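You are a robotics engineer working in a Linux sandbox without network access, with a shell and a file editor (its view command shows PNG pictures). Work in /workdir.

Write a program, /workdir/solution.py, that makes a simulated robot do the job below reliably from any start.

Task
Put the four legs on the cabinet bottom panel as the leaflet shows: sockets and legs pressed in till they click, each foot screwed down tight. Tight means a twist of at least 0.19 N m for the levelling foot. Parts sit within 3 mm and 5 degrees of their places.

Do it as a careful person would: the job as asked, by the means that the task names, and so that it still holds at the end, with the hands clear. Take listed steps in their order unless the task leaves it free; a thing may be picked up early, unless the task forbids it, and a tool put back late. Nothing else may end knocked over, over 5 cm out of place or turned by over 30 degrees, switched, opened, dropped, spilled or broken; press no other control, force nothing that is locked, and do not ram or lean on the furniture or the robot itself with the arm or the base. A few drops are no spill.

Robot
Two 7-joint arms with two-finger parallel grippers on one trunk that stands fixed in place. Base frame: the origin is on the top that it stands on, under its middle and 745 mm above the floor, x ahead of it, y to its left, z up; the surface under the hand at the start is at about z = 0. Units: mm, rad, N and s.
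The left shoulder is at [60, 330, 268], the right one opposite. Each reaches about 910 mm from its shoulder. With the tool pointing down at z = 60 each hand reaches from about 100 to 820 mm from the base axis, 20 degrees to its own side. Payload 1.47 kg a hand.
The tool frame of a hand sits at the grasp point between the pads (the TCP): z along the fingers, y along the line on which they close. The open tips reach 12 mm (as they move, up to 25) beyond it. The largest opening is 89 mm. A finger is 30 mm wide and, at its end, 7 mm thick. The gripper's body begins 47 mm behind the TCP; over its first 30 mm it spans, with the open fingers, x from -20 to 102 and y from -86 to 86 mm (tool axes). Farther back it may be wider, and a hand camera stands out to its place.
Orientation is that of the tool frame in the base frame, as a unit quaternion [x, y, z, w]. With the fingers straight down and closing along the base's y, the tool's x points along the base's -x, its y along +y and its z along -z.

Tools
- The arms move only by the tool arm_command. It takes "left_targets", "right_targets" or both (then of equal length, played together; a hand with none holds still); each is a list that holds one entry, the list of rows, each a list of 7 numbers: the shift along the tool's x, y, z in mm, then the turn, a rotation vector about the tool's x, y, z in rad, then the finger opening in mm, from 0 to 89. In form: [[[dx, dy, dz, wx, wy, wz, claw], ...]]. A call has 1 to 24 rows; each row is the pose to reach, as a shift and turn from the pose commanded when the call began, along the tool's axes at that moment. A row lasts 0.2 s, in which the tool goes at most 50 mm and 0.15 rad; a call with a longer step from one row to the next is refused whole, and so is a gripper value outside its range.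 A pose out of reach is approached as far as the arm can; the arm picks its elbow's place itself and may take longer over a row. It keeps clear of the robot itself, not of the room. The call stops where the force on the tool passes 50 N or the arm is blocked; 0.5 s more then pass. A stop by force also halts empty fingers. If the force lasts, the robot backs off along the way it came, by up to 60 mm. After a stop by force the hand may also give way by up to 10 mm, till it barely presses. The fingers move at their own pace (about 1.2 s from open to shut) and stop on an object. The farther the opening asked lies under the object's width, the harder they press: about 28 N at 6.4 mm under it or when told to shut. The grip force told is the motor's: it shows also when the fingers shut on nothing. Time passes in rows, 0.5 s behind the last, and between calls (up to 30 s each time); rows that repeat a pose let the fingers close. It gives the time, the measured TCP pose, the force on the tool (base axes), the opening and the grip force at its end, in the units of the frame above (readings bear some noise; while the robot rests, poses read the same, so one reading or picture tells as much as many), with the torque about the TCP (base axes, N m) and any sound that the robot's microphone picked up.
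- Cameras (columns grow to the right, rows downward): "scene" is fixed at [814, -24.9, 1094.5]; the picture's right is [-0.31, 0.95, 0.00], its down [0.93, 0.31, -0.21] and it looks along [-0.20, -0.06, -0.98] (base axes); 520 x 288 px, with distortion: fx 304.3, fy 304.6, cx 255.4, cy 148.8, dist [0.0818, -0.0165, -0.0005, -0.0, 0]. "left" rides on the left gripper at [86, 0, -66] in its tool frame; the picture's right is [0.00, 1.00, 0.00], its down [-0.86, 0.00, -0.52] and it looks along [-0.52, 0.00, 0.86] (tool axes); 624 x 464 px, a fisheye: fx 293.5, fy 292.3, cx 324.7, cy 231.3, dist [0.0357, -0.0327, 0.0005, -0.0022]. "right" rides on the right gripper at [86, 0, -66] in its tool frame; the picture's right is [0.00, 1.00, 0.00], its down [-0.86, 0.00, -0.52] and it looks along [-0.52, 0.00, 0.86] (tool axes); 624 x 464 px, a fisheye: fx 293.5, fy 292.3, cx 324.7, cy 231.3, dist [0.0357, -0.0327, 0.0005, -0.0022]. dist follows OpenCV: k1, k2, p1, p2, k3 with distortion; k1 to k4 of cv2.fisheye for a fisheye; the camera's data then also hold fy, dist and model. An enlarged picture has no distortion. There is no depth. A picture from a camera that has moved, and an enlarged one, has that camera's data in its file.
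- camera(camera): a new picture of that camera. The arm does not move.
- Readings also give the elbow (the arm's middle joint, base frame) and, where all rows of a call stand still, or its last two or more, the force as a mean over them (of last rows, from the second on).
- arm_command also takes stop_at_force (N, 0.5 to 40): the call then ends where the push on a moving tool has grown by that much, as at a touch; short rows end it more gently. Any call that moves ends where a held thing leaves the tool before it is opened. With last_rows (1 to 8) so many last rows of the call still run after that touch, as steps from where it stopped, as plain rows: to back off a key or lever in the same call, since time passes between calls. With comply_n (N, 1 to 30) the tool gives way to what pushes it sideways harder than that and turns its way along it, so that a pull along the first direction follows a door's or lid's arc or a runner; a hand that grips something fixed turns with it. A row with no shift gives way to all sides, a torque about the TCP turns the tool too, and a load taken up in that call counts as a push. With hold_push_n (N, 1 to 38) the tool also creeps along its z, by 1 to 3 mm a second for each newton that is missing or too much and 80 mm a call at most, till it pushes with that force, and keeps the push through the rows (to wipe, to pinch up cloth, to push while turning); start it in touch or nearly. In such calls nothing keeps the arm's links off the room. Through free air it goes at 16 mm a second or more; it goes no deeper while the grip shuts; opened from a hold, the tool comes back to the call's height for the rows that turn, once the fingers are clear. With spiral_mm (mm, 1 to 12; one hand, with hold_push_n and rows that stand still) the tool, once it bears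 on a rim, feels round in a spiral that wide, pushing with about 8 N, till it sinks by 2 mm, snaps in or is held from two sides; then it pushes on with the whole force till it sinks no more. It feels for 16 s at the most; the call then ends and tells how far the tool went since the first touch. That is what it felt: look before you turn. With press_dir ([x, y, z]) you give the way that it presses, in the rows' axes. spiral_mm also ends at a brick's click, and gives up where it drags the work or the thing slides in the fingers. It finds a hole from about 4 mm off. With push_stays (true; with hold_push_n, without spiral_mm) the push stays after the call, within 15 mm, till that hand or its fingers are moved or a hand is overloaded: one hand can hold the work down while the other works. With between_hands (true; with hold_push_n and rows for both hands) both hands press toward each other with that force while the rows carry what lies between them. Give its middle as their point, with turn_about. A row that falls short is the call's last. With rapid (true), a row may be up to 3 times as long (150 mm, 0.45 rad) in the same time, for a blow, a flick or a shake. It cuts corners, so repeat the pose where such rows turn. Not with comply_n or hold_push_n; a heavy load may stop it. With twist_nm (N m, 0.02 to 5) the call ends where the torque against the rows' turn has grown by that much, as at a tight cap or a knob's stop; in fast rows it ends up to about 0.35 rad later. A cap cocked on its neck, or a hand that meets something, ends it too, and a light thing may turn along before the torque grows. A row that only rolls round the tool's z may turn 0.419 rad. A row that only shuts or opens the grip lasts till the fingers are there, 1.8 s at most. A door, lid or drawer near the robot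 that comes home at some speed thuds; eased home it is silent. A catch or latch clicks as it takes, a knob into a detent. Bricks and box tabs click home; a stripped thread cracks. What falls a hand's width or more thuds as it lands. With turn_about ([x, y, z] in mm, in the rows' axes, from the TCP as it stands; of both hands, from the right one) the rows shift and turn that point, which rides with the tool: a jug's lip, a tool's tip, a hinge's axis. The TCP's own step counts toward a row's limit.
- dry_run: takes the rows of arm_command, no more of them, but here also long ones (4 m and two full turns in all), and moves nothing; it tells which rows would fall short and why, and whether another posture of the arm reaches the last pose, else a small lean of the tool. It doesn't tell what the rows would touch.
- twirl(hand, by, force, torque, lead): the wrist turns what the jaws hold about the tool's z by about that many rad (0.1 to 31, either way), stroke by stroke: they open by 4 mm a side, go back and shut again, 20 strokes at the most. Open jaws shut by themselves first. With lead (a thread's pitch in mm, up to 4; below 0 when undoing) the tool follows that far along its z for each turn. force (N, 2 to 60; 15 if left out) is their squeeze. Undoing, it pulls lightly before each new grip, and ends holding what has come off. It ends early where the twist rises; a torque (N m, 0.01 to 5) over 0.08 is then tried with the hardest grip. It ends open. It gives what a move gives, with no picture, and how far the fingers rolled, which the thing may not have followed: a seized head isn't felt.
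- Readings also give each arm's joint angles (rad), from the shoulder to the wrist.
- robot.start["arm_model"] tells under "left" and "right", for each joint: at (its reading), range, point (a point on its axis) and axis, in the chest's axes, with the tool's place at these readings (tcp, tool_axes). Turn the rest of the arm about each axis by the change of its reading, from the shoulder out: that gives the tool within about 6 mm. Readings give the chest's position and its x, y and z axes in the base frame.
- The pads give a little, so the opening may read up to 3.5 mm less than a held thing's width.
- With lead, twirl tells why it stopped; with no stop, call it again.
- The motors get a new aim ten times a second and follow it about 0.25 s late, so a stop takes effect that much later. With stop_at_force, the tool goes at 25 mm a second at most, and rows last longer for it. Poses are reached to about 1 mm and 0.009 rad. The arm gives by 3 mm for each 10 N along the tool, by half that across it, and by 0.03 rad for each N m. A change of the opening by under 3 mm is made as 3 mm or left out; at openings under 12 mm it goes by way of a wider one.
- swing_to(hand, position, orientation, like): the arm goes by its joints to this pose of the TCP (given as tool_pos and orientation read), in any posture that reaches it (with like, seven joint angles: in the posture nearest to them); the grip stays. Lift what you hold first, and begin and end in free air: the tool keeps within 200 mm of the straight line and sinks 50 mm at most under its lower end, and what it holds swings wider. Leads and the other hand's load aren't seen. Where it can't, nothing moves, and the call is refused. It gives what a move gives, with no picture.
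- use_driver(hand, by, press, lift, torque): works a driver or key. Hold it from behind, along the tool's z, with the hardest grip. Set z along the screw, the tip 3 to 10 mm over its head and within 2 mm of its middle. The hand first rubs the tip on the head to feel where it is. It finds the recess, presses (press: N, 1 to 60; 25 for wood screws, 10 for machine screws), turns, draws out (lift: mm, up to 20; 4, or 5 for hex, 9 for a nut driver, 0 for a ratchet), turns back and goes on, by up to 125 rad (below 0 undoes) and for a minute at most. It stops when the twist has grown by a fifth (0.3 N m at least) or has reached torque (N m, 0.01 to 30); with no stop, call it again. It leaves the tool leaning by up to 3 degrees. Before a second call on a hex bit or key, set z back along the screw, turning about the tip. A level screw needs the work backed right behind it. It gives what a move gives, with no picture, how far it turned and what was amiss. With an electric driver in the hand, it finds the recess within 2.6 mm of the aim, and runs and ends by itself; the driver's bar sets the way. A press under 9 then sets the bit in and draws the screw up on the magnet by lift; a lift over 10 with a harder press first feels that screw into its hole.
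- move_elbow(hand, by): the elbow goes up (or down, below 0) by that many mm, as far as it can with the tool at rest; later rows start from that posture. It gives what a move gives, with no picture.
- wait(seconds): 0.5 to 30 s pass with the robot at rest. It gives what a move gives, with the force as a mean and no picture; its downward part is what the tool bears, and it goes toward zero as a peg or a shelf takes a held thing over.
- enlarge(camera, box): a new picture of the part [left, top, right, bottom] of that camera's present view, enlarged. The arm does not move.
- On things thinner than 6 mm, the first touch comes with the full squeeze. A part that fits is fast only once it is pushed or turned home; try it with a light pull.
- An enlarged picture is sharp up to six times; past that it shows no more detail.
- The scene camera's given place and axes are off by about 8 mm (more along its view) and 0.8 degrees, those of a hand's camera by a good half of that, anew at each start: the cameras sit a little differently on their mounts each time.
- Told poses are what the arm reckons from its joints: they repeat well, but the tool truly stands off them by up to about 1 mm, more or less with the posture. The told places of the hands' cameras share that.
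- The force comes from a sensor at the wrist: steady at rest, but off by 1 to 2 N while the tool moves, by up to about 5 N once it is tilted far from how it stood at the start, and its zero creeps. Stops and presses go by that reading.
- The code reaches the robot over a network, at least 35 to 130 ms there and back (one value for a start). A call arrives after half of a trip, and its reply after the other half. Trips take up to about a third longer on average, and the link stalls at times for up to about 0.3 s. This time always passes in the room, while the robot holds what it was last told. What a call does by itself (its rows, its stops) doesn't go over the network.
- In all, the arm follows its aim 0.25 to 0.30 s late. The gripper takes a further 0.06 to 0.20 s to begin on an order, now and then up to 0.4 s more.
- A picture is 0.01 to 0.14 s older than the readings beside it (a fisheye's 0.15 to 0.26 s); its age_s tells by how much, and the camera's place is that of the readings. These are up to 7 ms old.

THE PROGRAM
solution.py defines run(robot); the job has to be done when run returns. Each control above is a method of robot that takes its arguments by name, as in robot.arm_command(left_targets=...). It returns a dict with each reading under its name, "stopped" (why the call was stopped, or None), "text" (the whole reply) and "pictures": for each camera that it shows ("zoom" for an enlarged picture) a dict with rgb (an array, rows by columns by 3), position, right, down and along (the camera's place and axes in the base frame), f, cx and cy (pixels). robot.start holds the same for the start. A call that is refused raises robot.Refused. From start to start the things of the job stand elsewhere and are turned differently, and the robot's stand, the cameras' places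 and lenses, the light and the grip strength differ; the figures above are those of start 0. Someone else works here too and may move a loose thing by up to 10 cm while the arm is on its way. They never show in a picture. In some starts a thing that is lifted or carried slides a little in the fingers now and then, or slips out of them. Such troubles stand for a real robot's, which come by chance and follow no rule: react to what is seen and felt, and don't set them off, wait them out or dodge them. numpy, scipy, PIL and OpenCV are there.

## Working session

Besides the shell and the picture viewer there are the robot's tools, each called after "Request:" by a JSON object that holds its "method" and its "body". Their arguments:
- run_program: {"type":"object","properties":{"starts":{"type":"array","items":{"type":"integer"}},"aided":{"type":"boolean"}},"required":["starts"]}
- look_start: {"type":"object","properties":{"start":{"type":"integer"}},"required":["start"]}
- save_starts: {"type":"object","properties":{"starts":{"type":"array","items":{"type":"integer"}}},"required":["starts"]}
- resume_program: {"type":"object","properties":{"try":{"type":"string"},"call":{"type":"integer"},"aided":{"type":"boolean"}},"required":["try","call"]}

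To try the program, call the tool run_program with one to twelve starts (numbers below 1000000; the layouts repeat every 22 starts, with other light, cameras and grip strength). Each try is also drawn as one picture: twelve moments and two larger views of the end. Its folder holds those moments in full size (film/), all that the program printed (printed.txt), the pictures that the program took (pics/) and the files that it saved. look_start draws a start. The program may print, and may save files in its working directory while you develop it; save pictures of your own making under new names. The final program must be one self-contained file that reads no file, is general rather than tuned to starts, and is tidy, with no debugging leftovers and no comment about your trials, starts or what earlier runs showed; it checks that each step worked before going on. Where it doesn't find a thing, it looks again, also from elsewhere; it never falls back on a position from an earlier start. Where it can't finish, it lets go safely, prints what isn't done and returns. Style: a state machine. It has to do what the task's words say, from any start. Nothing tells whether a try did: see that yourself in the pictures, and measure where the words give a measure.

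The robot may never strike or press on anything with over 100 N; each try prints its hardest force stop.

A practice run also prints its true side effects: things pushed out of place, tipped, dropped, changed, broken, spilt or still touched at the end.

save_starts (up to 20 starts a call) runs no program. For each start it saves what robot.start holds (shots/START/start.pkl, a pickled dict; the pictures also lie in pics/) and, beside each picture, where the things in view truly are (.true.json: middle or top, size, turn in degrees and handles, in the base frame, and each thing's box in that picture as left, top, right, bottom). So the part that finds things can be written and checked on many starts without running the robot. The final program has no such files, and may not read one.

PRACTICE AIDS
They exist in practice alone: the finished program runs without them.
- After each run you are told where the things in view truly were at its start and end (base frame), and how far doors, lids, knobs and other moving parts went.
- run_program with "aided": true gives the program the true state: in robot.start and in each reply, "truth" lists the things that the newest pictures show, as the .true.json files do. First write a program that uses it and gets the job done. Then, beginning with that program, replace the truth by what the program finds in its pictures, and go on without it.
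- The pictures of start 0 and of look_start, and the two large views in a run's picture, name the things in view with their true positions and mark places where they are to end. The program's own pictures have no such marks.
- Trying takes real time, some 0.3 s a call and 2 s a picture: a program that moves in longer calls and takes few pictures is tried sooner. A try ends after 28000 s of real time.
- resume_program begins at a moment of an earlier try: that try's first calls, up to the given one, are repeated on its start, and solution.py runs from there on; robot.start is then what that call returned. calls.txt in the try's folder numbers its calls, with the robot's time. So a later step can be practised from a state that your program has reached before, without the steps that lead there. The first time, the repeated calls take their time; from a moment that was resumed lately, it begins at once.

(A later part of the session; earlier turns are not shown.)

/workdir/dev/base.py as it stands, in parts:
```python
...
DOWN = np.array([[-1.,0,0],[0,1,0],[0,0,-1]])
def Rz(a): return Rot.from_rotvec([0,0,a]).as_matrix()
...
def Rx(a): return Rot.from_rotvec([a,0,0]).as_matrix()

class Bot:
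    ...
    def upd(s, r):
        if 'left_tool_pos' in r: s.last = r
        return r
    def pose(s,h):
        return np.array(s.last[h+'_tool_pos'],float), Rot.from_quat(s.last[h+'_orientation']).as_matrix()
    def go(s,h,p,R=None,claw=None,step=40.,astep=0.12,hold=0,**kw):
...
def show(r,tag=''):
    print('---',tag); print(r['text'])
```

View /workdir/pics/a.png

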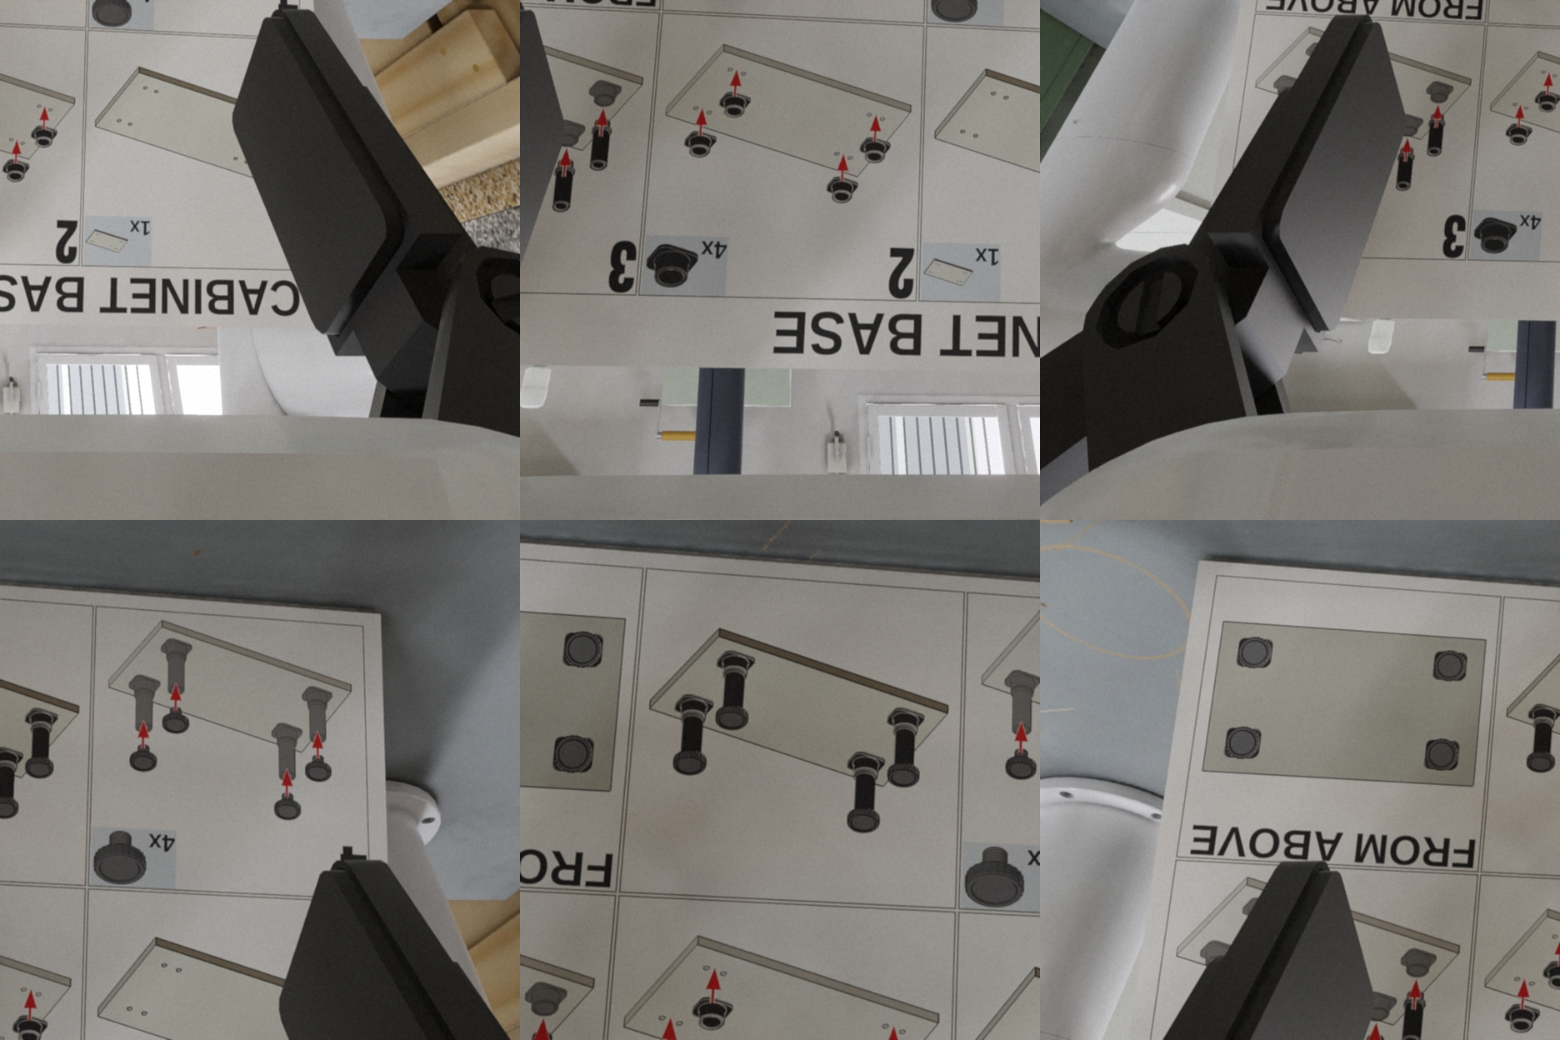

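```bash
cd /workdir; cat >> dev/base.py <<'EOF'
def proj(p,P):
    d=np.array(P,float)-p['position']; x,y,z=d@p['right'],d@p['down'],d@p['along']
    if p.get('model')=='fisheye':
        r=np.hypot(x,y); th=np.arctan2(r,z); k=p['dist']; td=th*(1+k[0]*th**2+k[1]*th**4+k[2]*th**6+k[3]*th**8)
        return np.array([p['cx']+p['f']*td*x/r,p['cy']+p['fy']*td*y/r])
    return np.array([p['cx']+p['f']*x/z,p['cy']+p['f']*y/z])
KNOWN=('time_s','left_','right_','chest')
def brief(r,h,tag):
    extra=[l for l in r['text'].split('\n') if not l.startswith(KNOWN) and 'joints allow' not in l]
    print(tag,r['time_s'],r[h+'_tool_pos'],'F',r[h+'_force'],'T',r[h+'_wrist_torque'],'gap',r[h+'_finger_gap'],r[h+'_gripper_force'],r['stopped'],extra)
def zoom(robot,cam,p,P,w):
    u=proj(p,P)
    return robot.enlarge(camera=cam,box=[int(max(0,u[0]-w)),int(max(0,u[1]-w)),int(min(623,u[0]+w)),int(min(463,u[1]+w))])
EOF
cat dev/base.py > solution.py; cat >> solution.py <<'EOF'
def run(robot):
    b=Bot(robot)
    b.go('left',[450,300,300],Rz(1.5)@DOWN)
    RL=Rz(np.pi)@DOWN
    b.go('left',[450,300,300],RL)
    r=b.go('right',[450,-300,300],Rz(-1.5)@DOWN)
    r=b.go('right',[470,-200,300],Rz(-3.14)@DOWN)
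    r=b.go('right',[470,-200,300],Rz(-4.71)@DOWN); show(r)
    Rv=Rx(1.03)@Rz(-4.71)@DOWN
    r=b.go('right',[500,-50,130],Rv); show(r)
    p=robot.camera(camera='right')['pictures']['right']
    print(p['position'],p['along'])
    for name,xy,z in (('socket',(580,229),54),('foot',(485,229),48),('leg',(390,229),100)):
        b.go('left',[*xy,200],RL,claw=80)
        robot.camera(camera='left')
        r=b.go('left',[*xy,z],RL,step=25); brief(r,'left','down')
        robot.camera(camera='left')
        r=b.go('left',[*xy,z],RL,claw=0); brief(r,'left','grip'); 
        r=b.go('left',[*xy,z+50],RL,step=15); brief(r,'left','lift')
        r=b.go('left',[*xy,220],RL); brief(r,'left','up')
        robot.camera(camera='left')
        r=b.go('left',[500,130,z+210],RL); brief(r,'left','show')
        r=robot.camera(camera='right'); p=r['pictures']['right']
        print([t for t in r['truth'] if t['centre'][2]>150])
        zoom(robot,'right',p,[500,130,210+z/2+5],40 if name!='leg' else 70)
        r=b.go('left',[500,130,z+210],Rz(1.57)@DOWN); brief(r,'left','show')
        zoom(robot,'right',p,[500,130,210+z/2+5],40 if name!='leg' else 70)
        b.go('left',[*xy,220],RL)
        b.go('left',[*xy,z+50],RL)
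        r=b.go('left',[*xy,z],RL,step=5,stop_at_force=8); brief(r,'left','put')
        r=b.go('left',b.pose('left')[0],RL,claw=80); brief(r,'left','open')
        b.go('left',[*xy,200],RL)
EOF
cat > dev/mont.py <<'EOF'
import sys,cv2,numpy as np
out=sys.argv[1]; cols=int(sys.argv[2]); w=int(sys.argv[3]); f=sys.argv[4:]
ims=[cv2.imread(i) for i in f]
h=max(int(i.shape[0]*w/i.shape[1]) for i in ims)
t=[]
for n,i in zip(f,ims):
    i=cv2.resize(i,(w,int(i.shape[0]*w/i.shape[1])),interpolation=cv2.INTER_AREA if i.shape[1]>w else cv2.INTER_CUBIC)
    c=np.zeros((h,w,3),np.uint8); c[:i.shape[0]]=i
    cv2.putText(c,n.split('/')[-1],(4,14),0,0.45,(0,255,255),1); t.append(c)
while len(t)%cols: t.append(np.zeros_like(t[0]))
cv2.imwrite(out,np.vstack([np.hstack(t[i:i+cols]) for i in range(0,len(t),cols)]))
EOF
```

```text
(no output)
```

Request:
{"method": "run_program", "body": {"starts": [2], "aided": true}}

```text
start 2: the program ran to its end; ended at 95 s after 61 calls; force stops 0; side effects: none; picture: runs/005_start2/film.png
truly, at the start (base frame, mm): leg socket middle [580.0, -471.0, 31.0], turned 90.0 degrees; cabinet leg middle [390.0, -471.0, 59.0], turned 90.0 degrees; levelling foot middle [485.0, -471.0, 27.0], turned 90.0 degrees; leg socket middle [580.0, -379.0, 31.0], turned 90.0 degrees; cabinet leg middle [390.0, -379.0, 59.0], turned 90.0 degrees; levelling foot middle [485.0, -379.0, 27.0], turned 90.0 degrees; leg socket middle [580.0, 229.0, 31.0], turned 90.0 degrees; cabinet leg middle [390.0, 229.0, 59.0], turned 90.0 degrees; levelling foot middle [485.0, 229.0, 27.0], turned 90.0 degrees; leg socket middle [580.0, 321.0, 31.0], turned 90.0 degrees; cabinet leg middle [390.0, 321.0, 59.0], turned 90.0 degrees; levelling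 foot middle [485.0, 321.0, 27.0], turned 90.0 degrees; cabinet bottom panel middle [485.0, -75.0, 9.0], turned 90.0 degrees; leg holder middle [485.0, 275.0, 11.0], turned 90.0 degrees; cabinet base leaflet middle [201.0, -48.0, 133.0], turned 85.0 degrees; leg holder middle [485.0, -425.0, 11.0], turned 90.0 degrees
truly, at the end (base frame, mm): leg socket middle [580.0, -471.0, 31.0], turned 90.0 degrees; cabinet leg middle [390.0, -471.0, 59.0], turned 90.0 degrees; levelling foot middle [485.0, -471.0, 27.0], turned 90.0 degrees; leg socket middle [580.0, -379.0, 31.0], turned 90.0 degrees; cabinet leg middle [390.0, -379.0, 59.0], turned 90.0 degrees; levelling foot middle [485.0, -379.0, 27.0], turned 90.0 degrees; leg socket middle [579.0, 229.0, 31.0], turned 90.0 degrees; cabinet leg middle [390.0, 230.0, 59.0], turned 96.0 degrees; levelling foot middle [485.0, 229.0, 27.0], turned 90.0 degrees; leg socket middle [580.0, 321.0, 31.0], turned 90.0 degrees; cabinet leg middle [390.0, 321.0, 59.0], turned 90.0 degrees; levelling foot middle [485.0, 321.0, 27.0], turned 90.0 degrees; cabinet bottom panel middle [485.0, -75.0, 9.0], turned 90.0 degrees; leg holder middle [485.0, 275.0, 11.0], turned 90.0 degrees; cabinet base leaflet middle [201.0, -48.0, 133.0], turned 85.0 degrees; leg holder middle [485.0, -425.0, 11.0], turned 90.0 degrees
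, 104.6] F [-0.1, 0.0, -0.8] T [0.0, -0.02, -0.01] gap 42.8 27.2 None []
up 30.2 [580.3, 228.3, 219.0] F [-0.1, -0.1, -0.7] T [0.01, 0.0, 0.0] gap 42.8 27.0 None []
show 31.8 [499.4, 130.2, 264.5] F [0.0, -0.4, -0.1] T [0.06, 0.01, 0.0] gap 42.8 27.5 None []
[{'name': 'leg socket', 'centre': [499.0, 130.0, 242.0], 'size': [58.0, 52.0, 39.0], 'yaw': 90.0, 'tilt': 0, 'foot_top_z': [222.0, 261.0]}]
show 35.6 [500.7, 130.2, 263.7] F [0.1, -0.6, -0.1] T [0.08, 0.02, 0.0] gap 42.8 27.1 None []
put 43.2 [579.9, 228.8, 54.2] F [2.5, -0.3, 0.5] T [0.06, -0.12, -0.03] gap 42.8 27.5 None []
open 44.7 [579.0, 228.8, 54.1] F [-0.3, -0.1, 0.3] T [0.01, -0.05, -0.01] gap 79.9 0.0 None []
down 49.7 [485.6, 228.6, 47.3] F [0.0, 0.0, 0.2] T [0.0, -0.01, -0.01] gap 79.9 0.1 None []
grip 51.3 [485.0, 228.6, 48.9] F [-0.3, 0.1, 2.4] T [0.03, 0.04, 0.0] gap 55.8 27.7 None []
lift 52.8 [484.0, 229.6, 97.4] F [-0.7, -0.2, -0.3] T [0.03, -0.1, -0.02] gap 55.8 27.6 None []
up 54.4 [484.9, 229.4, 220.6] F [-0.3, -0.1, -0.7] T [0.01, -0.06, -0.01] gap 55.8 27.6 None []
show 55.8 [500.2, 130.2, 257.9] F [-0.2, -0.2, -0.6] T [0.03, -0.04, 0.0] gap 55.8 27.6 None []
[{'name': 'levelling foot', 'centre': [500.0, 130.0, 236.0], 'size': [56.0, 56.0, 42.0], 'yaw': 90.0, 'tilt': 1, 'foot_top_z': [215.0, 258.0]}]
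show 59.6 [500.1, 129.4, 258.1] F [-0.5, -0.4, -0.4] T [0.05, -0.08, -0.01] gap 55.8 27.6 None []
put 67.5 [485.5, 228.9, 49.1] F [-0.3, 0.1, -0.5] T [0.0, -0.06, -0.01] gap 55.8 27.4 None []
open 69.0 [485.4, 229.1, 49.1] F [-0.4, -0.2, -0.1] T [0.02, -0.06, -0.01] gap 80.2 0.0 None []
down 73.5 [389.1, 229.4, 100.0] F [-0.1, 0.3, 0.4] T [-0.06, -0.02, -0.01] gap 80.2 0.0 None []
grip 75.1 [390.2, 228.5, 99.7] F [-0.3, -0.2, 0.2] T [0.04, -0.05, -0.01] gap 34.7 27.6 None []
lift 76.6 [390.0, 228.8, 150.5] F [-0.3, -0.1, -0.4] T [0.01, -0.02, -0.01] gap 34.7 27.6 None []
up 77.7 [389.1, 229.5, 219.3] F [-0.4, 0.2, -0.9] T [-0.03, -0.06, -0.01] gap 34.7 27.7 None []
show 80.3 [499.8, 130.2, 310.1] F [0.2, -0.1, -0.6] T [0.01, 0.02, -0.01] gap 34.7 27.8 None []
[{'name': 'cabinet leg', 'centre': [500.0, 130.0, 269.0], 'size': [41.0, 41.0, 105.0], 'yaw': 95.0, 'tilt': 1, 'foot_top_z': [216.0, 322.0]}]
show 84.2 [499.9, 130.1, 310.0] F [-0.5, -0.2, -0.6] T [0.02, -0.07, -0.01] gap 34.7 28.1 None []
put 92.5 [390.0, 229.2, 100.5] F [0.3, 0.2, -0.3] T [-0.04, 0.05, -0.01] gap 34.7 28.0 None []
open 93.9 [390.2, 229.4, 100.2] F [-0.1, 0.3, -0.2] T [-0.04, -0.02, -0.01] gap 79.9 0.0 None []
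```

```bash
cd /workdir; python3 dev/mont.py pics/a.png 3 520 runs/005_start2/pics/*zoom.png; python3 dev/mont.py pics/b.png 3 624 $(ls runs/005_start2/pics/*left.png | tail -9); cat runs/005_start2/pics/*zoom.json; grep -A1 -E "^(down|grip)" runs/005_start2/printed.txt | head
```

```text
{"position": [499.4, -150.7, 89.8], "right": [-1.0, -0.0023, -0.0017], "down": [-0.0017, -0.0027, 1.0], "along": [-0.0023, 1.0, 0.0028], "f": 1750.3, "cx": 323.5, "cy": -652.3, "age_s": 0.166}{"position": [499.4, -150.7, 89.8], "right": [-1.0, -0.0023, -0.0018], "down": [-0.0018, -0.0028, 1.0], "along": [-0.0023, 1.0, 0.0029], "f": 1750.3, "cx": 323.5, "cy": -652.3, "age_s": 0.185}{"position": [499.5, -151.0, 89.8], "right": [-1.0, -0.0018, -0.0019], "down": [-0.0019, -0.0028, 1.0], "along": [-0.0018, 1.0, 0.0029], "f": 1763.5, "cx": 324.0, "cy": -643.9, "age_s": 0.163}{"position": [499.4, -150.7, 89.8], "right": [-1.0, -0.0023, -0.0018], "down": [-0.0018, -0.0027, 1.0], "along": [-0.0023, 1.0, 0.0028], "f": 1763.5, "cx": 324.0, "cy": -643.9, "age_s": 0.183}{"position": [499.6, -150.9, 89.8], "right": [-1.0, -0.0024, -0.0018], "down": [-0.0018, -0.0027, 1.0], "along": [-0.0024, 1.0, 0.0028], "f": 889.6, "cx": 318.8, "cy": -291.1, "age_s": 0.161}{"position": [499.6, -150.9, 89.8], "right": [-1.0, -0.0022, -0.0018], "down": [-0.0018, -0.0028, 1.0], "along": [-0.0022, 1.0, 0.0028], "f": 889.6, "cx": 318.8, "cy": -291.1, "age_s": 0.187}down 25.1 [579.7, 228.2, 53.5] F [-0.2, -0.4, 0.2] T [0.05, -0.02, 0.0] gap 79.9 0.0 None []
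grip 27.5 [580.7, 229.4, 53.6] F [-0.1, -0.1, 0.1] T [0.02, -0.02, 0.0] gap 42.8 27.6 None []
lift 28.9 [579.6, 229.2, 104.6] F [-0.1, 0.0, -0.8] T [0.0, -0.02, -0.01] gap 42.8 27.2 None []
--
down 49.7 [485.6, 228.6, 47.3] F [0.0, 0.0, 0.2] T [0.0, -0.01, -0.01] gap 79.9 0.1 None []
grip 51.3 [485.0, 228.6, 48.9] F [-0.3, 0.1, 2.4] T [0.03, 0.04, 0.0] gap 55.8 27.7 None []
lift 52.8 [484.0, 229.6, 97.4] F [-0.7, -0.2, -0.3] T [0.03, -0.1, -0.02] gap 55.8 27.6 None []
--
down 73.5 [389.1, 229.4, 100.0] F [-0.1, 0.3, 0.4] T [-0.06, -0.02, -0.01] gap 80.2 0.0 None []
grip 75.1 [390.2, 228.5, 99.7] F [-0.3, -0.2, 0.2] T [0.04, -0.05, -0.01] gap 34.7 27.6 None []
```

View /workdir/pics/a.png

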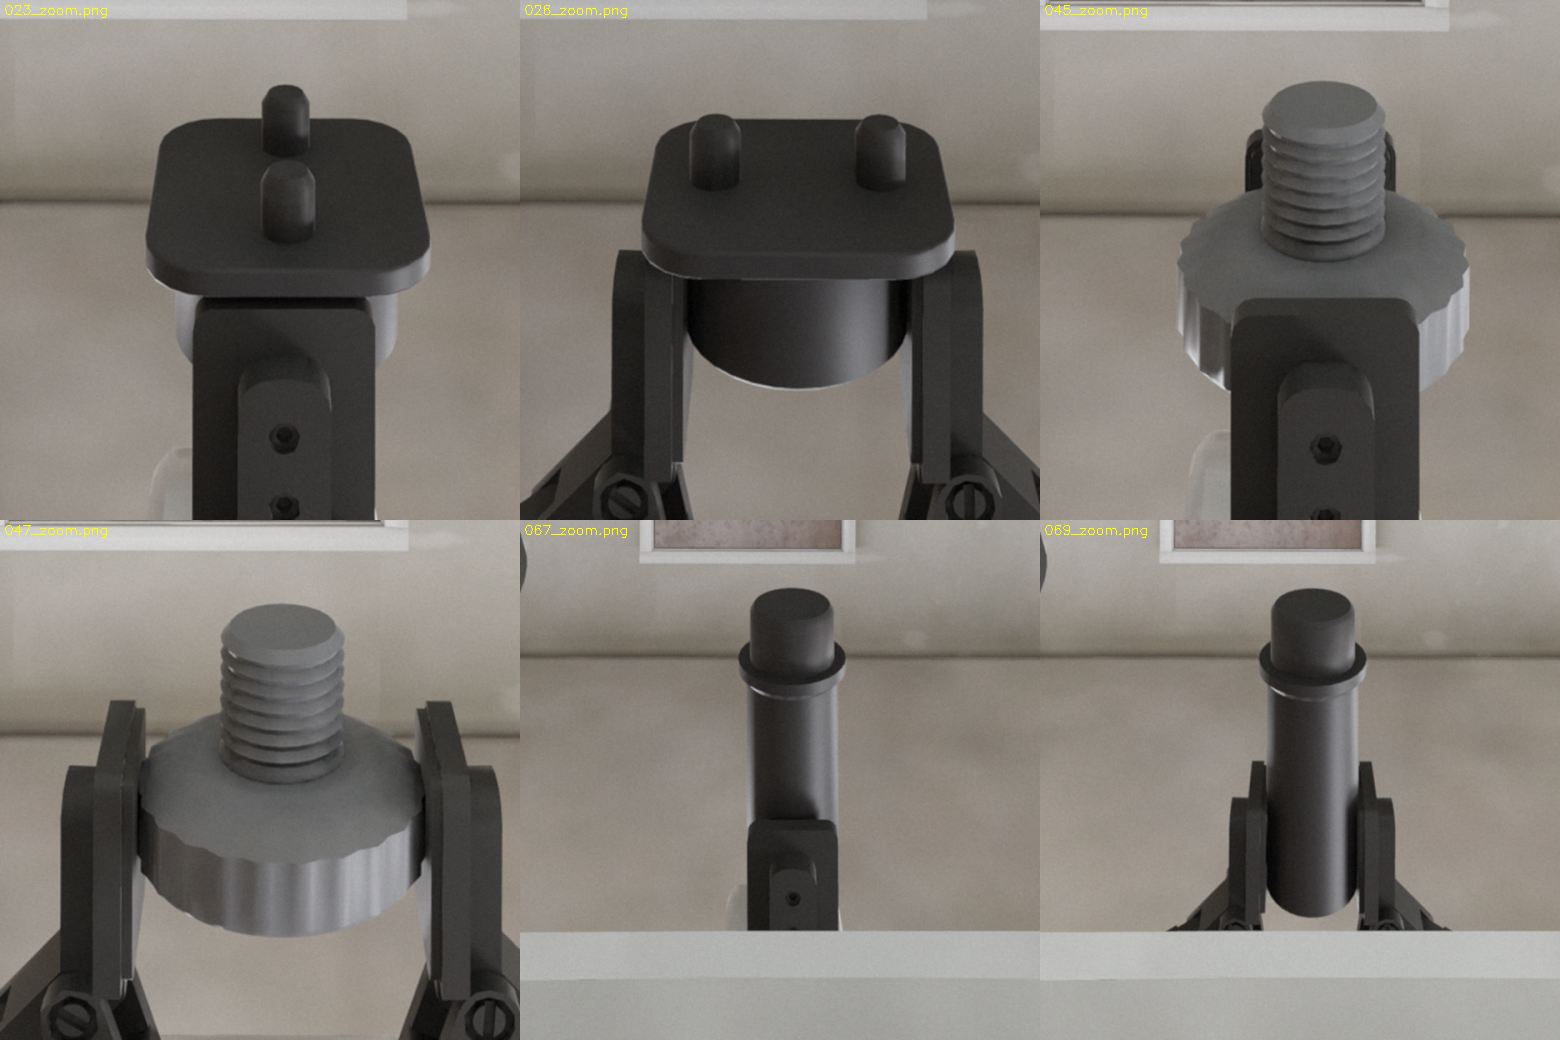

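View /workdir/pics/b.png

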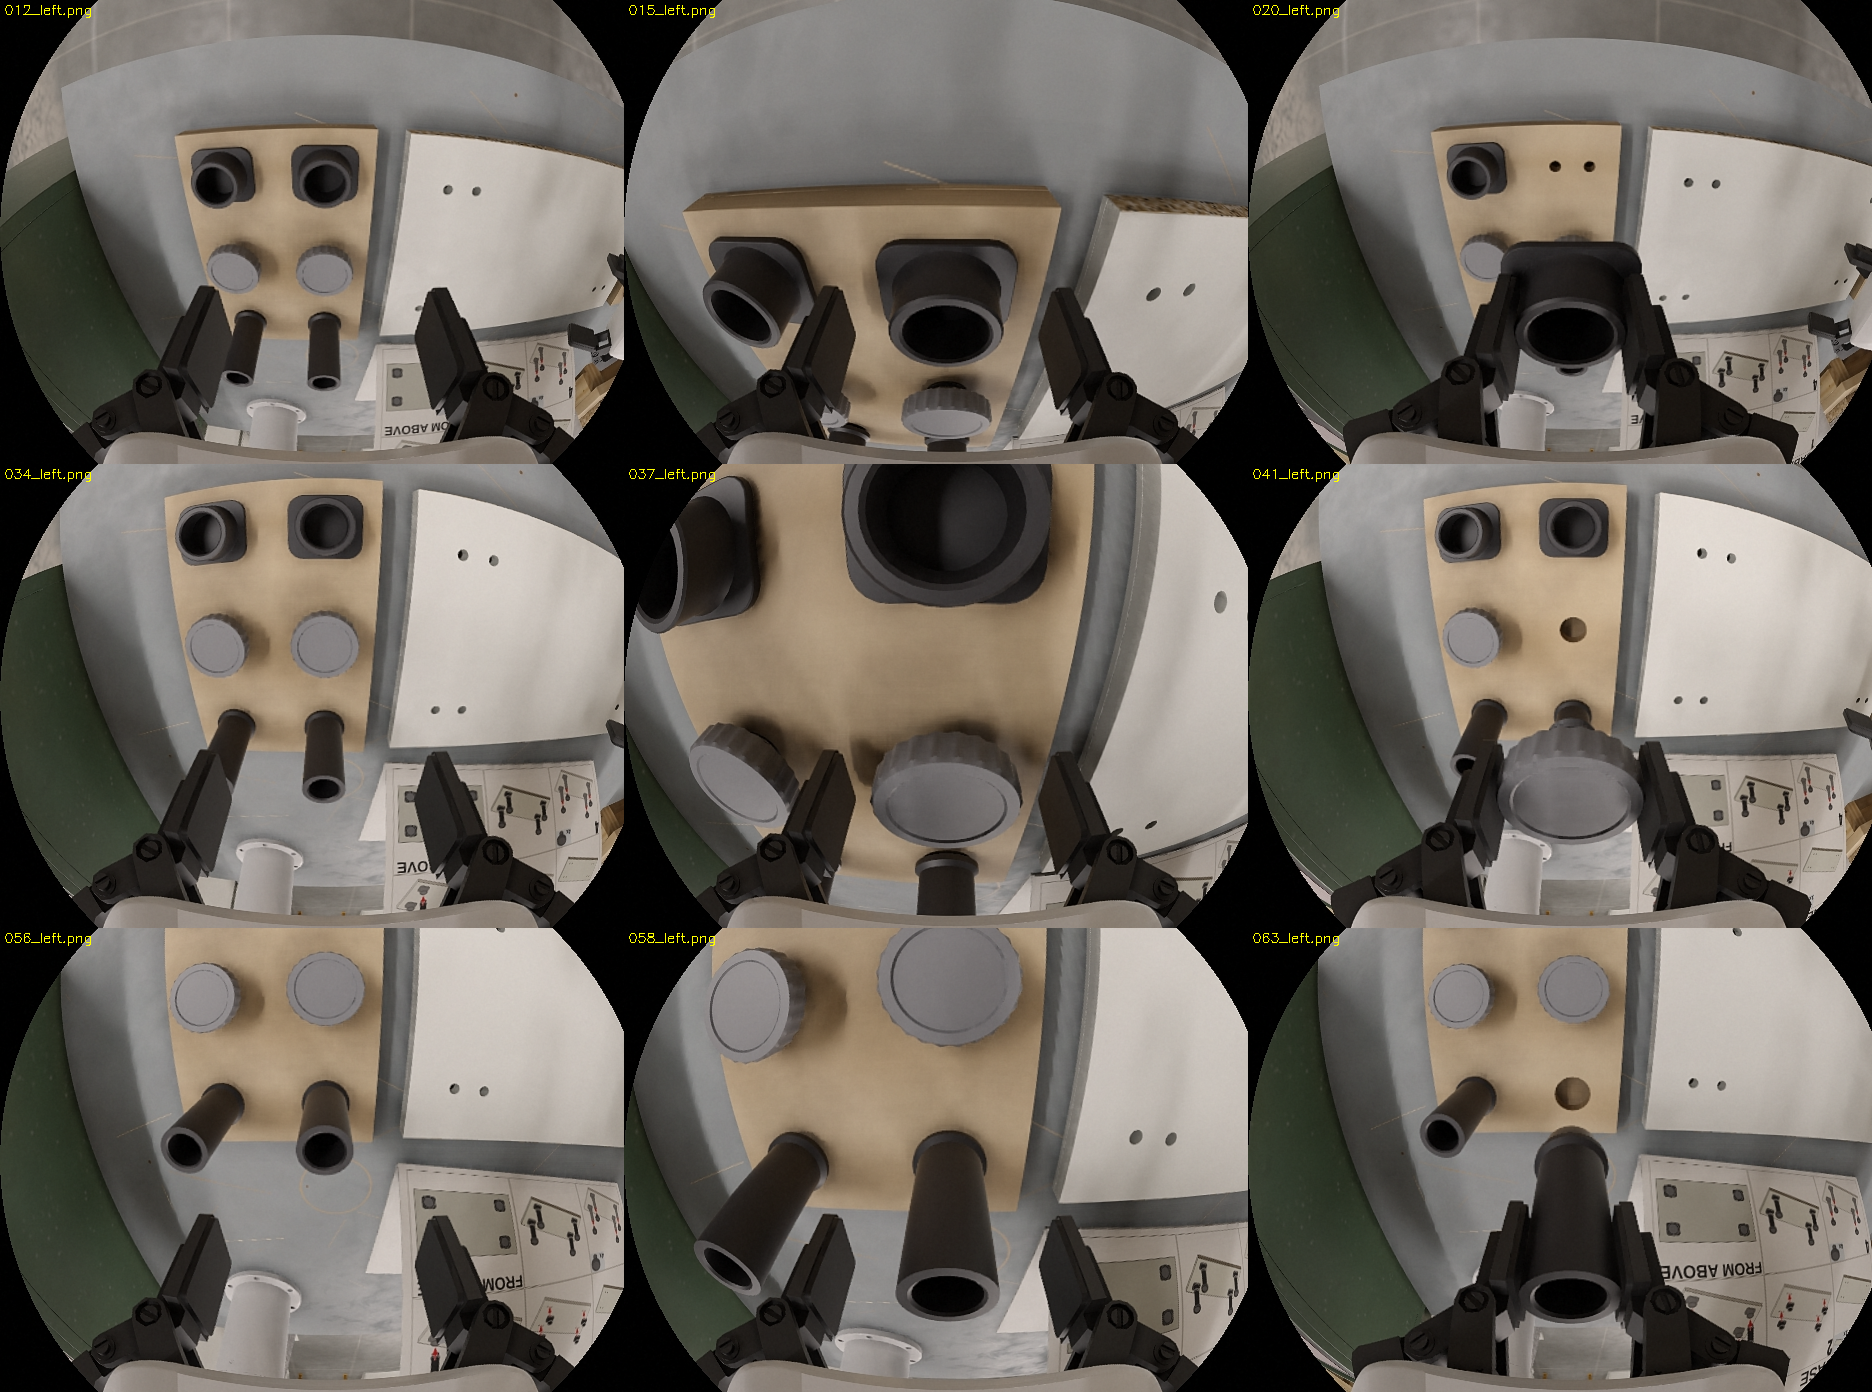

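```bash
cd /workdir; cat > dev/util.py <<'EOF'
import json,cv2,numpy as np
def load(path):
    p=json.load(open(path[:-4]+'.json'))
    for k in ('position','right','down','along','dist'):
        if k in p: p[k]=np.array(p[k],float)
    p['rgb']=cv2.imread(path)[:,:,::-1].copy()
    return p
def ray(p,uv):
    uv=np.atleast_2d(np.array(uv,float))
    x=(uv[:,0]-p['cx'])/p['f']; y=(uv[:,1]-p['cy'])/p.get('fy',p['f'])
    if p.get('model')=='fisheye':
        td=np.hypot(x,y); th=td.copy(); k=p['dist']
        for _ in range(10): th=td/(1+k[0]*th**2+k[1]*th**4+k[2]*th**6+k[3]*th**8)
        s=np.sin(th)/np.maximum(td,1e-9); d=np.c_[x*s,y*s,np.cos(th)]
    else: d=np.c_[x,y,np.ones_like(x)]
    return d@np.array([p['right'],p['down'],p['along']])
def onplane(p,uv,z):
    d=ray(p,uv); return p['position']+d*((z-p['position'][2])/d[:,2])[:,None]
EOF
python3 -c "
import sys; sys.path.insert(0,'dev')
from util import *
p=load('runs/005_start2/pics/034_left.png'); print(onplane(p,[[462.5,554.5-464],[493.5,560-464],[435,709.5-464],[461.5,709.5-464]],18))
p=load('runs/003_start2/pics/009_zoom.png'); print(onplane(p,[[143,399],[179,399],[521.5,400],[557,400]],18))
p=load('runs/003_start2/pics/017_left.png'); print(onplane(p,[[70,114],[96,105]],18))
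p=load('runs/005_start2/pics/020_left.png'); print(onplane(p,[[1555-1248,166],[1589-1248,166.5]],22)); print(onplane(p,[[1688.5-1248,182.5],[1716-1248,184]],18))
"
cat dev/base.py > solution.py; cat >> solution.py <<'EOF'
def run(robot):
    b=Bot(robot)
    h='left'
    P,R=b.pose(h)
    def mv(p,Rn,n,hold=0,claw=89):
        nonlocal P,R
        d=R.T@(np.array(p,float)-P); w=Rot.from_matrix(R.T@Rn).as_rotvec()
        rows=[[*map(float,d*min(i,n)/n),*map(float,w*min(i,n)/n),claw] for i in range(1,n+1+hold)]
        r=b.upd(robot.arm_command(left_targets=[rows])); P,R=np.array(p,float),Rn
        rep(r,'mv')
    def rep(r,t):
        b.upd(r); m,Rm=b.pose(h); print(t,r['time_s'],P,np.round(m-P,1),np.round(Rot.from_matrix(Rm@R.T).as_rotvec(),4),r['left_force'])
    mv([450,250,250],Rz(1.5)@DOWN,6*2)
    rep(robot.wait(seconds=1),'w'); rep(robot.wait(seconds=1),'w')
    RL=Rz(3.14)@DOWN
    mv([500,200,200],RL,14)
    rep(robot.wait(seconds=1),'w'); rep(robot.wait(seconds=1),'w')
    rng=np.random.default_rng(0)
    for i in range(8):
        mv(np.array([500,100,170])+rng.uniform(-1,1,3)*[80,80,30],RL,6,hold=i%2*3)
        rep(robot.wait(seconds=.5),'w'); rep(robot.wait(seconds=1),'w')
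    for i in range(8):
        mv(P+[0.3,0,0],RL,1,hold=1)
    for i in range(8):
        mv(P+[0,-0.3,0],RL,1,hold=1)
    for i in range(8):
        mv(P+[0,0,-2],RL,1,hold=1)
EOF
```

```text
[[563.60058322 110.75658139  18.        ]
 [563.47894076  78.28147052  18.        ]
 [403.05168277 111.60961461  18.        ]
 [402.60821679  79.43680511  18.        ]]
[[ 401.39349087 -257.15639826   18.        ]
 [ 401.42749959 -224.82232214   18.        ]
 [ 402.68661593   83.98748207   18.        ]
 [ 402.72079382  116.12444365   18.        ]]
[[565.37575909  78.67071482  18.        ]
 [565.08571027 110.66987241  18.        ]]
[[579.76131587 245.36072104  22.        ]
 [579.18744092 213.44170747  22.        ]]
[[563.59630655 110.62167786  18.        ]
 [563.3504912   78.39942536  18.        ]]
```

Request:
{"method": "run_program", "body": {"starts": [2], "aided": true}}

```text
start 2: the program ran to its end; ended at 79 s after 54 calls; force stops 0; side effects: none; picture: runs/006_start2/film.png
truly, at the start (base frame, mm): leg socket middle [580.0, -471.0, 31.0], turned 90.0 degrees; cabinet leg middle [390.0, -471.0, 59.0], turned 90.0 degrees; levelling foot middle [485.0, -471.0, 27.0], turned 90.0 degrees; leg socket middle [580.0, -379.0, 31.0], turned 90.0 degrees; cabinet leg middle [390.0, -379.0, 59.0], turned 90.0 degrees; levelling foot middle [485.0, -379.0, 27.0], turned 90.0 degrees; leg socket middle [580.0, 229.0, 31.0], turned 90.0 degrees; cabinet leg middle [390.0, 229.0, 59.0], turned 90.0 degrees; levelling foot middle [485.0, 229.0, 27.0], turned 90.0 degrees; leg socket middle [580.0, 321.0, 31.0], turned 90.0 degrees; cabinet leg middle [390.0, 321.0, 59.0], turned 90.0 degrees; levelling foot middle [485.0, 321.0, 27.0], turned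 90.0 degrees; cabinet bottom panel middle [485.0, -75.0, 9.0], turned 90.0 degrees; leg holder middle [485.0, 275.0, 11.0], turned 90.0 degrees; cabinet base leaflet middle [201.0, -48.0, 133.0], turned 85.0 degrees; leg holder middle [485.0, -425.0, 11.0], turned 90.0 degrees
truly, at the end (base frame, mm): leg socket middle [580.0, -471.0, 31.0], turned 90.0 degrees; cabinet leg middle [390.0, -471.0, 59.0], turned 90.0 degrees; levelling foot middle [485.0, -471.0, 27.0], turned 90.0 degrees; leg socket middle [580.0, -379.0, 31.0], turned 90.0 degrees; cabinet leg middle [390.0, -379.0, 59.0], turned 90.0 degrees; levelling foot middle [485.0, -379.0, 27.0], turned 90.0 degrees; leg socket middle [580.0, 229.0, 31.0], turned 90.0 degrees; cabinet leg middle [390.0, 229.0, 59.0], turned 90.0 degrees; levelling foot middle [485.0, 229.0, 27.0], turned 90.0 degrees; leg socket middle [580.0, 321.0, 31.0], turned 90.0 degrees; cabinet leg middle [390.0, 321.0, 59.0], turned 90.0 degrees; levelling foot middle [485.0, 321.0, 27.0], turned 90.0 degrees; leg holder middle [485.0, 275.0, 11.0], turned 90.0 degrees; cabinet bottom panel middle [485.0, -75.0, 9.0], turned 90.0 degrees; cabinet base leaflet middle [201.0, -48.0, 133.0], turned 85.0 degrees; leg holder middle [485.0, -425.0, 11.0], turned 90.0 degrees
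 0.1 0.2] [0.002  0.004  0.0016] [-0.2, -0.1, 0.1]
mv 55.0 [440.48532424 127.29990635 178.83137069] [-0.3  0.   0.3] [0.002  0.002  0.0016] [-0.1, 0.0, 0.0]
mv 56.0 [440.78532424 127.29990635 178.83137069] [-0.6  0.   0.3] [0.002  0.002  0.0016] [0.0, 0.0, 0.0]
mv 57.1 [441.08532424 127.29990635 178.83137069] [-0.9  0.   0.3] [0.002  0.002  0.0016] [-0.1, -0.1, 0.0]
mv 58.2 [441.38532424 127.29990635 178.83137069] [-0.1  0.1  0.1] [0.002  0.004  0.0016] [-0.2, -0.3, -0.1]
mv 59.3 [441.68532424 127.29990635 178.83137069] [-0.4  0.1  0.1] [0.002  0.002  0.0016] [-0.2, -0.1, -0.1]
mv 60.4 [441.98532424 127.29990635 178.83137069] [-0.8  0.1  0.1] [0.002  0.002  0.0016] [-0.1, -0.4, -0.2]
mv 61.4 [442.28532424 127.29990635 178.83137069] [-0.1  0.3  0.1] [0.002  0.004  0.0016] [-0.2, -0.3, 0.0]
mv 62.5 [442.28532424 126.99990635 178.83137069] [-0.2  0.6  0.1] [0.002  0.002  0.0016] [-0.2, -0.2, 0.1]
mv 63.6 [442.28532424 126.69990635 178.83137069] [-0.1 -0.2  0.2] [0.002  0.004  0.0016] [-0.2, 0.0, -0.2]
mv 64.7 [442.28532424 126.39990635 178.83137069] [0.  0.2 0.2] [0.002  0.002  0.0016] [-0.3, 0.0, -0.1]
mv 65.8 [442.28532424 126.09990635 178.83137069] [0.  0.5 0.2] [0.002  0.002  0.0016] [-0.2, -0.1, -0.1]
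mv 66.9 [442.28532424 125.79990635 178.83137069] [0.  0.8 0.2] [0.002  0.002  0.0016] [-0.5, -0.1, -0.3]
mv 68.0 [442.28532424 125.49990635 178.83137069] [ 0.  -0.2 -0. ] [0.002  0.002  0.0016] [-0.4, 0.1, -0.2]
mv 69.1 [442.28532424 125.19990635 178.83137069] [ 0.   0.2 -0. ] [0.002  0.004  0.0016] [-0.3, 0.0, -0.3]
mv 70.1 [442.28532424 124.89990635 178.83137069] [ 0.   0.5 -0. ] [0.002  0.002  0.0016] [-0.2, 0.0, -0.2]
mv 71.2 [442.28532424 124.89990635 176.83137069] [-0.1  0.7 -0.1] [0.002  0.004  0.0016] [-0.7, 0.4, -0.3]
mv 72.3 [442.28532424 124.89990635 174.83137069] [-0.1  0.4 -0.2] [0.002  0.004  0.0016] [-0.4, -0.4, 0.0]
mv 73.4 [442.28532424 124.89990635 172.83137069] [ 0.  -0.5 -0.1] [0.002  0.004  0.0016] [-0.1, 0.2, 0.0]
mv 74.5 [442.28532424 124.89990635 170.83137069] [-0.1 -0.1 -0.3] [0.002  0.004  0.0016] [-0.3, 0.0, 0.1]
mv 75.6 [442.28532424 124.89990635 168.83137069] [ 0.  -0.3 -0.3] [0.002  0.004  0.0016] [-0.3, 0.4, 0.1]
mv 76.7 [442.28532424 124.89990635 166.83137069] [ 0.1 -0.4 -0.4] [0.002  0.004  0.0016] [-0.2, -0.3, -0.1]
mv 77.8 [442.28532424 124.89990635 164.83137069] [ 0.  -0.2 -0.6] [0.002  0.004  0.0016] [0.1, 0.2, 0.3]
mv 78.8 [442.28532424 124.89990635 162.83137069] [ 0.  -0.3 -0.4] [0.002  0.004  0.0016] [-0.3, 0.2, 0.5]
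```

```bash
cd /workdir; cat runs/006*/printed.txt
```

```text
mv 3.1 [450. 250. 250.] [-0.1  0.6  0. ] [-0.0042  0.0016  0.0029] [0.3, -0.3, 0.3]
w 4.7 [450. 250. 250.] [-0.2  0.2  0. ] [-0.0014  0.0015 -0.0014] [0.2, -0.2, 0.2]
w 6.4 [450. 250. 250.] [-0.2  0.2  0. ] [-0.0014  0.0015 -0.0014] [0.2, -0.2, 0.2]
mv 9.9 [500. 200. 200.] [-0.2 -0.1  0.1] [0.002  0.004  0.0036] [-0.4, 0.3, 0.0]
w 11.5 [500. 200. 200.] [-0.1  0.   0.2] [0.002  0.004  0.0016] [-0.5, -0.1, -0.1]
w 13.1 [500. 200. 200.] [-0.1  0.   0.2] [0.002  0.004  0.0016] [-0.4, 0.1, -0.1]
mv 15.0 [521.91386997  63.1658742  142.45841144] [ 0.1 -0.1 -0.3] [0.004  0.004  0.0036] [-0.1, -0.5, 0.4]
w 16.1 [521.91386997  63.1658742  142.45841144] [-0.3 -0.2 -0.1] [0.002  0.002  0.0016] [-0.2, -0.3, 0.1]
w 17.8 [521.91386997  63.1658742  142.45841144] [-0.3 -0.2 -0.2] [0.002  0.002  0.0016] [-0.3, -0.2, 0.1]
mv 20.2 [422.64442168 150.12323827 194.76533464] [-0.3 -0.   0.2] [0.002  0.004  0.0016] [0.1, -0.6, 0.3]
w 21.4 [422.64442168 150.12323827 194.76533464] [-0.4 -0.   0.1] [0.002  0.002  0.0016] [0.2, -0.6, 0.2]
w 23.0 [422.64442168 150.12323827 194.76533464] [-0.4 -0.   0.1] [0.002  0.002  0.0016] [0.2, -0.7, 0.1]
mv 24.9 [517.06172412 136.71944976 172.61749949] [0.2 0.4 0.4] [0.002  0.004  0.0016] [-0.2, -0.2, 0.1]
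w 26.0 [517.06172412 136.71944976 172.61749949] [-0.4  0.4 -0.6] [0.002  0.004  0.0016] [-0.4, 0.1, 0.2]
w 27.6 [517.06172412 136.71944976 172.61749949] [-0.4  0.3 -0.5] [0.002  0.002  0.0016] [-0.4, 0.1, 0.1]
mv 30.1 [569.61158781 150.53656866 140.16431001] [-0.6 -0.  -0.2] [0.002  0.002  0.0016] [-0.4, -0.1, 0.2]
w 31.2 [569.61158781 150.53656866 140.16431001] [-0.6 -0.  -0.2] [0.002  0.002  0.0016] [-0.3, 0.1, 0.0]
w 32.9 [569.61158781 150.53656866 140.16431001] [-0.6 -0.  -0.2] [0.002  0.002  0.0016] [-0.5, 0.1, 0.2]
mv 34.8 [557.18468425  25.37369205 183.77932679] [ 0.   0.7 -0.5] [0.004  0.002  0.0016] [-0.3, -0.3, 0.1]
w 35.9 [557.18468425  25.37369205 183.77932679] [ 0.  -0.5  0.2] [0.002  0.004  0.0016] [-0.1, -0.2, 0.2]
w 37.6 [557.18468425  25.37369205 183.77932679] [ 0.  -0.4  0.3] [0.002  0.002  0.0016] [-0.1, -0.3, 0.0]
mv 40.1 [448.1048993  158.10862758 172.48767321] [-0.8  0.1 -0.5] [0.002  0.004  0.0016] [-0.1, -0.1, 0.5]
w 41.2 [448.1048993  158.10862758 172.48767321] [-0.8 -0.  -0.5] [0.002  0.002  0.0016] [0.1, -0.1, 0.6]
w 42.8 [448.1048993  158.10862758 172.48767321] [-0.8 -0.  -0.5] [0.002  0.002  0.0016] [0.2, 0.0, 0.7]
mv 44.8 [467.95390249  87.62995539 141.69918027] [-0.3  0.1 -0.4] [0.002  0.004  0.0016] [0.0, 0.1, 0.1]
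w 45.9 [467.95390249  87.62995539 141.69918027] [-0.4 -0.1 -0.3] [0.002  0.002  0.0016] [-0.2, -0.1, 0.1]
w 47.5 [467.95390249  87.62995539 141.69918027] [-0.3 -0.1 -0.3] [0.002  0.002  0.0016] [-0.2, 0.0, 0.0]
mv 50.0 [439.88532424 127.29990635 178.83137069] [-0.6  0.1 -0.5] [0.002  0.002  0.0016] [0.0, -0.2, 0.0]
w 51.2 [439.88532424 127.29990635 178.83137069] [-0.6  0.1 -0.5] [0.002  0.002  0.0016] [0.0, -0.2, 0.0]
w 52.8 [439.88532424 127.29990635 178.83137069] [-0.6  0.1 -0.5] [0.002  0.002  0.0016] [0.2, -0.2, 0.0]
mv 53.9 [440.18532424 127.29990635 178.83137069] [0.1 0.1 0.2] [0.002  0.004  0.0016] [-0.2, -0.1, 0.1]
mv 55.0 [440.48532424 127.29990635 178.83137069] [-0.3  0.   0.3] [0.002  0.002  0.0016] [-0.1, 0.0, 0.0]
mv 56.0 [440.78532424 127.29990635 178.83137069] [-0.6  0.   0.3] [0.002  0.002  0.0016] [0.0, 0.0, 0.0]
mv 57.1 [441.08532424 127.29990635 178.83137069] [-0.9  0.   0.3] [0.002  0.002  0.0016] [-0.1, -0.1, 0.0]
mv 58.2 [441.38532424 127.29990635 178.83137069] [-0.1  0.1  0.1] [0.002  0.004  0.0016] [-0.2, -0.3, -0.1]
mv 59.3 [441.68532424 127.29990635 178.83137069] [-0.4  0.1  0.1] [0.002  0.002  0.0016] [-0.2, -0.1, -0.1]
mv 60.4 [441.98532424 127.29990635 178.83137069] [-0.8  0.1  0.1] [0.002  0.002  0.0016] [-0.1, -0.4, -0.2]
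mv 61.4 [442.28532424 127.29990635 178.83137069] [-0.1  0.3  0.1] [0.002  0.004  0.0016] [-0.2, -0.3, 0.0]
mv 62.5 [442.28532424 126.99990635 178.83137069] [-0.2  0.6  0.1] [0.002  0.002  0.0016] [-0.2, -0.2, 0.1]
mv 63.6 [442.28532424 126.69990635 178.83137069] [-0.1 -0.2  0.2] [0.002  0.004  0.0016] [-0.2, 0.0, -0.2]
mv 64.7 [442.28532424 126.39990635 178.83137069] [0.  0.2 0.2] [0.002  0.002  0.0016] [-0.3, 0.0, -0.1]
mv 65.8 [442.28532424 126.09990635 178.83137069] [0.  0.5 0.2] [0.002  0.002  0.0016] [-0.2, -0.1, -0.1]
mv 66.9 [442.28532424 125.79990635 178.83137069] [0.  0.8 0.2] [0.002  0.002  0.0016] [-0.5, -0.1, -0.3]
mv 68.0 [442.28532424 125.49990635 178.83137069] [ 0.  -0.2 -0. ] [0.002  0.002  0.0016] [-0.4, 0.1, -0.2]
mv 69.1 [442.28532424 125.19990635 178.83137069] [ 0.   0.2 -0. ] [0.002  0.004  0.0016] [-0.3, 0.0, -0.3]
mv 70.1 [442.28532424 124.89990635 178.83137069] [ 0.   0.5 -0. ] [0.002  0.002  0.0016] [-0.2, 0.0, -0.2]
mv 71.2 [442.28532424 124.89990635 176.83137069] [-0.1  0.7 -0.1] [0.002  0.004  0.0016] [-0.7, 0.4, -0.3]
mv 72.3 [442.28532424 124.89990635 174.83137069] [-0.1  0.4 -0.2] [0.002  0.004  0.0016] [-0.4, -0.4, 0.0]
mv 73.4 [442.28532424 124.89990635 172.83137069] [ 0.  -0.5 -0.1] [0.002  0.004  0.0016] [-0.1, 0.2, 0.0]
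mv 74.5 [442.28532424 124.89990635 170.83137069] [-0.1 -0.1 -0.3] [0.002  0.004  0.0016] [-0.3, 0.0, 0.1]
mv 75.6 [442.28532424 124.89990635 168.83137069] [ 0.  -0.3 -0.3] [0.002  0.004  0.0016] [-0.3, 0.4, 0.1]
mv 76.7 [442.28532424 124.89990635 166.83137069] [ 0.1 -0.4 -0.4] [0.002  0.004  0.0016] [-0.2, -0.3, -0.1]
mv 77.8 [442.28532424 124.89990635 164.83137069] [ 0.  -0.2 -0.6] [0.002  0.004  0.0016] [0.1, 0.2, 0.3]
mv 78.8 [442.28532424 124.89990635 162.83137069] [ 0.  -0.3 -0.4] [0.002  0.004  0.0016] [-0.3, 0.2, 0.5]
```

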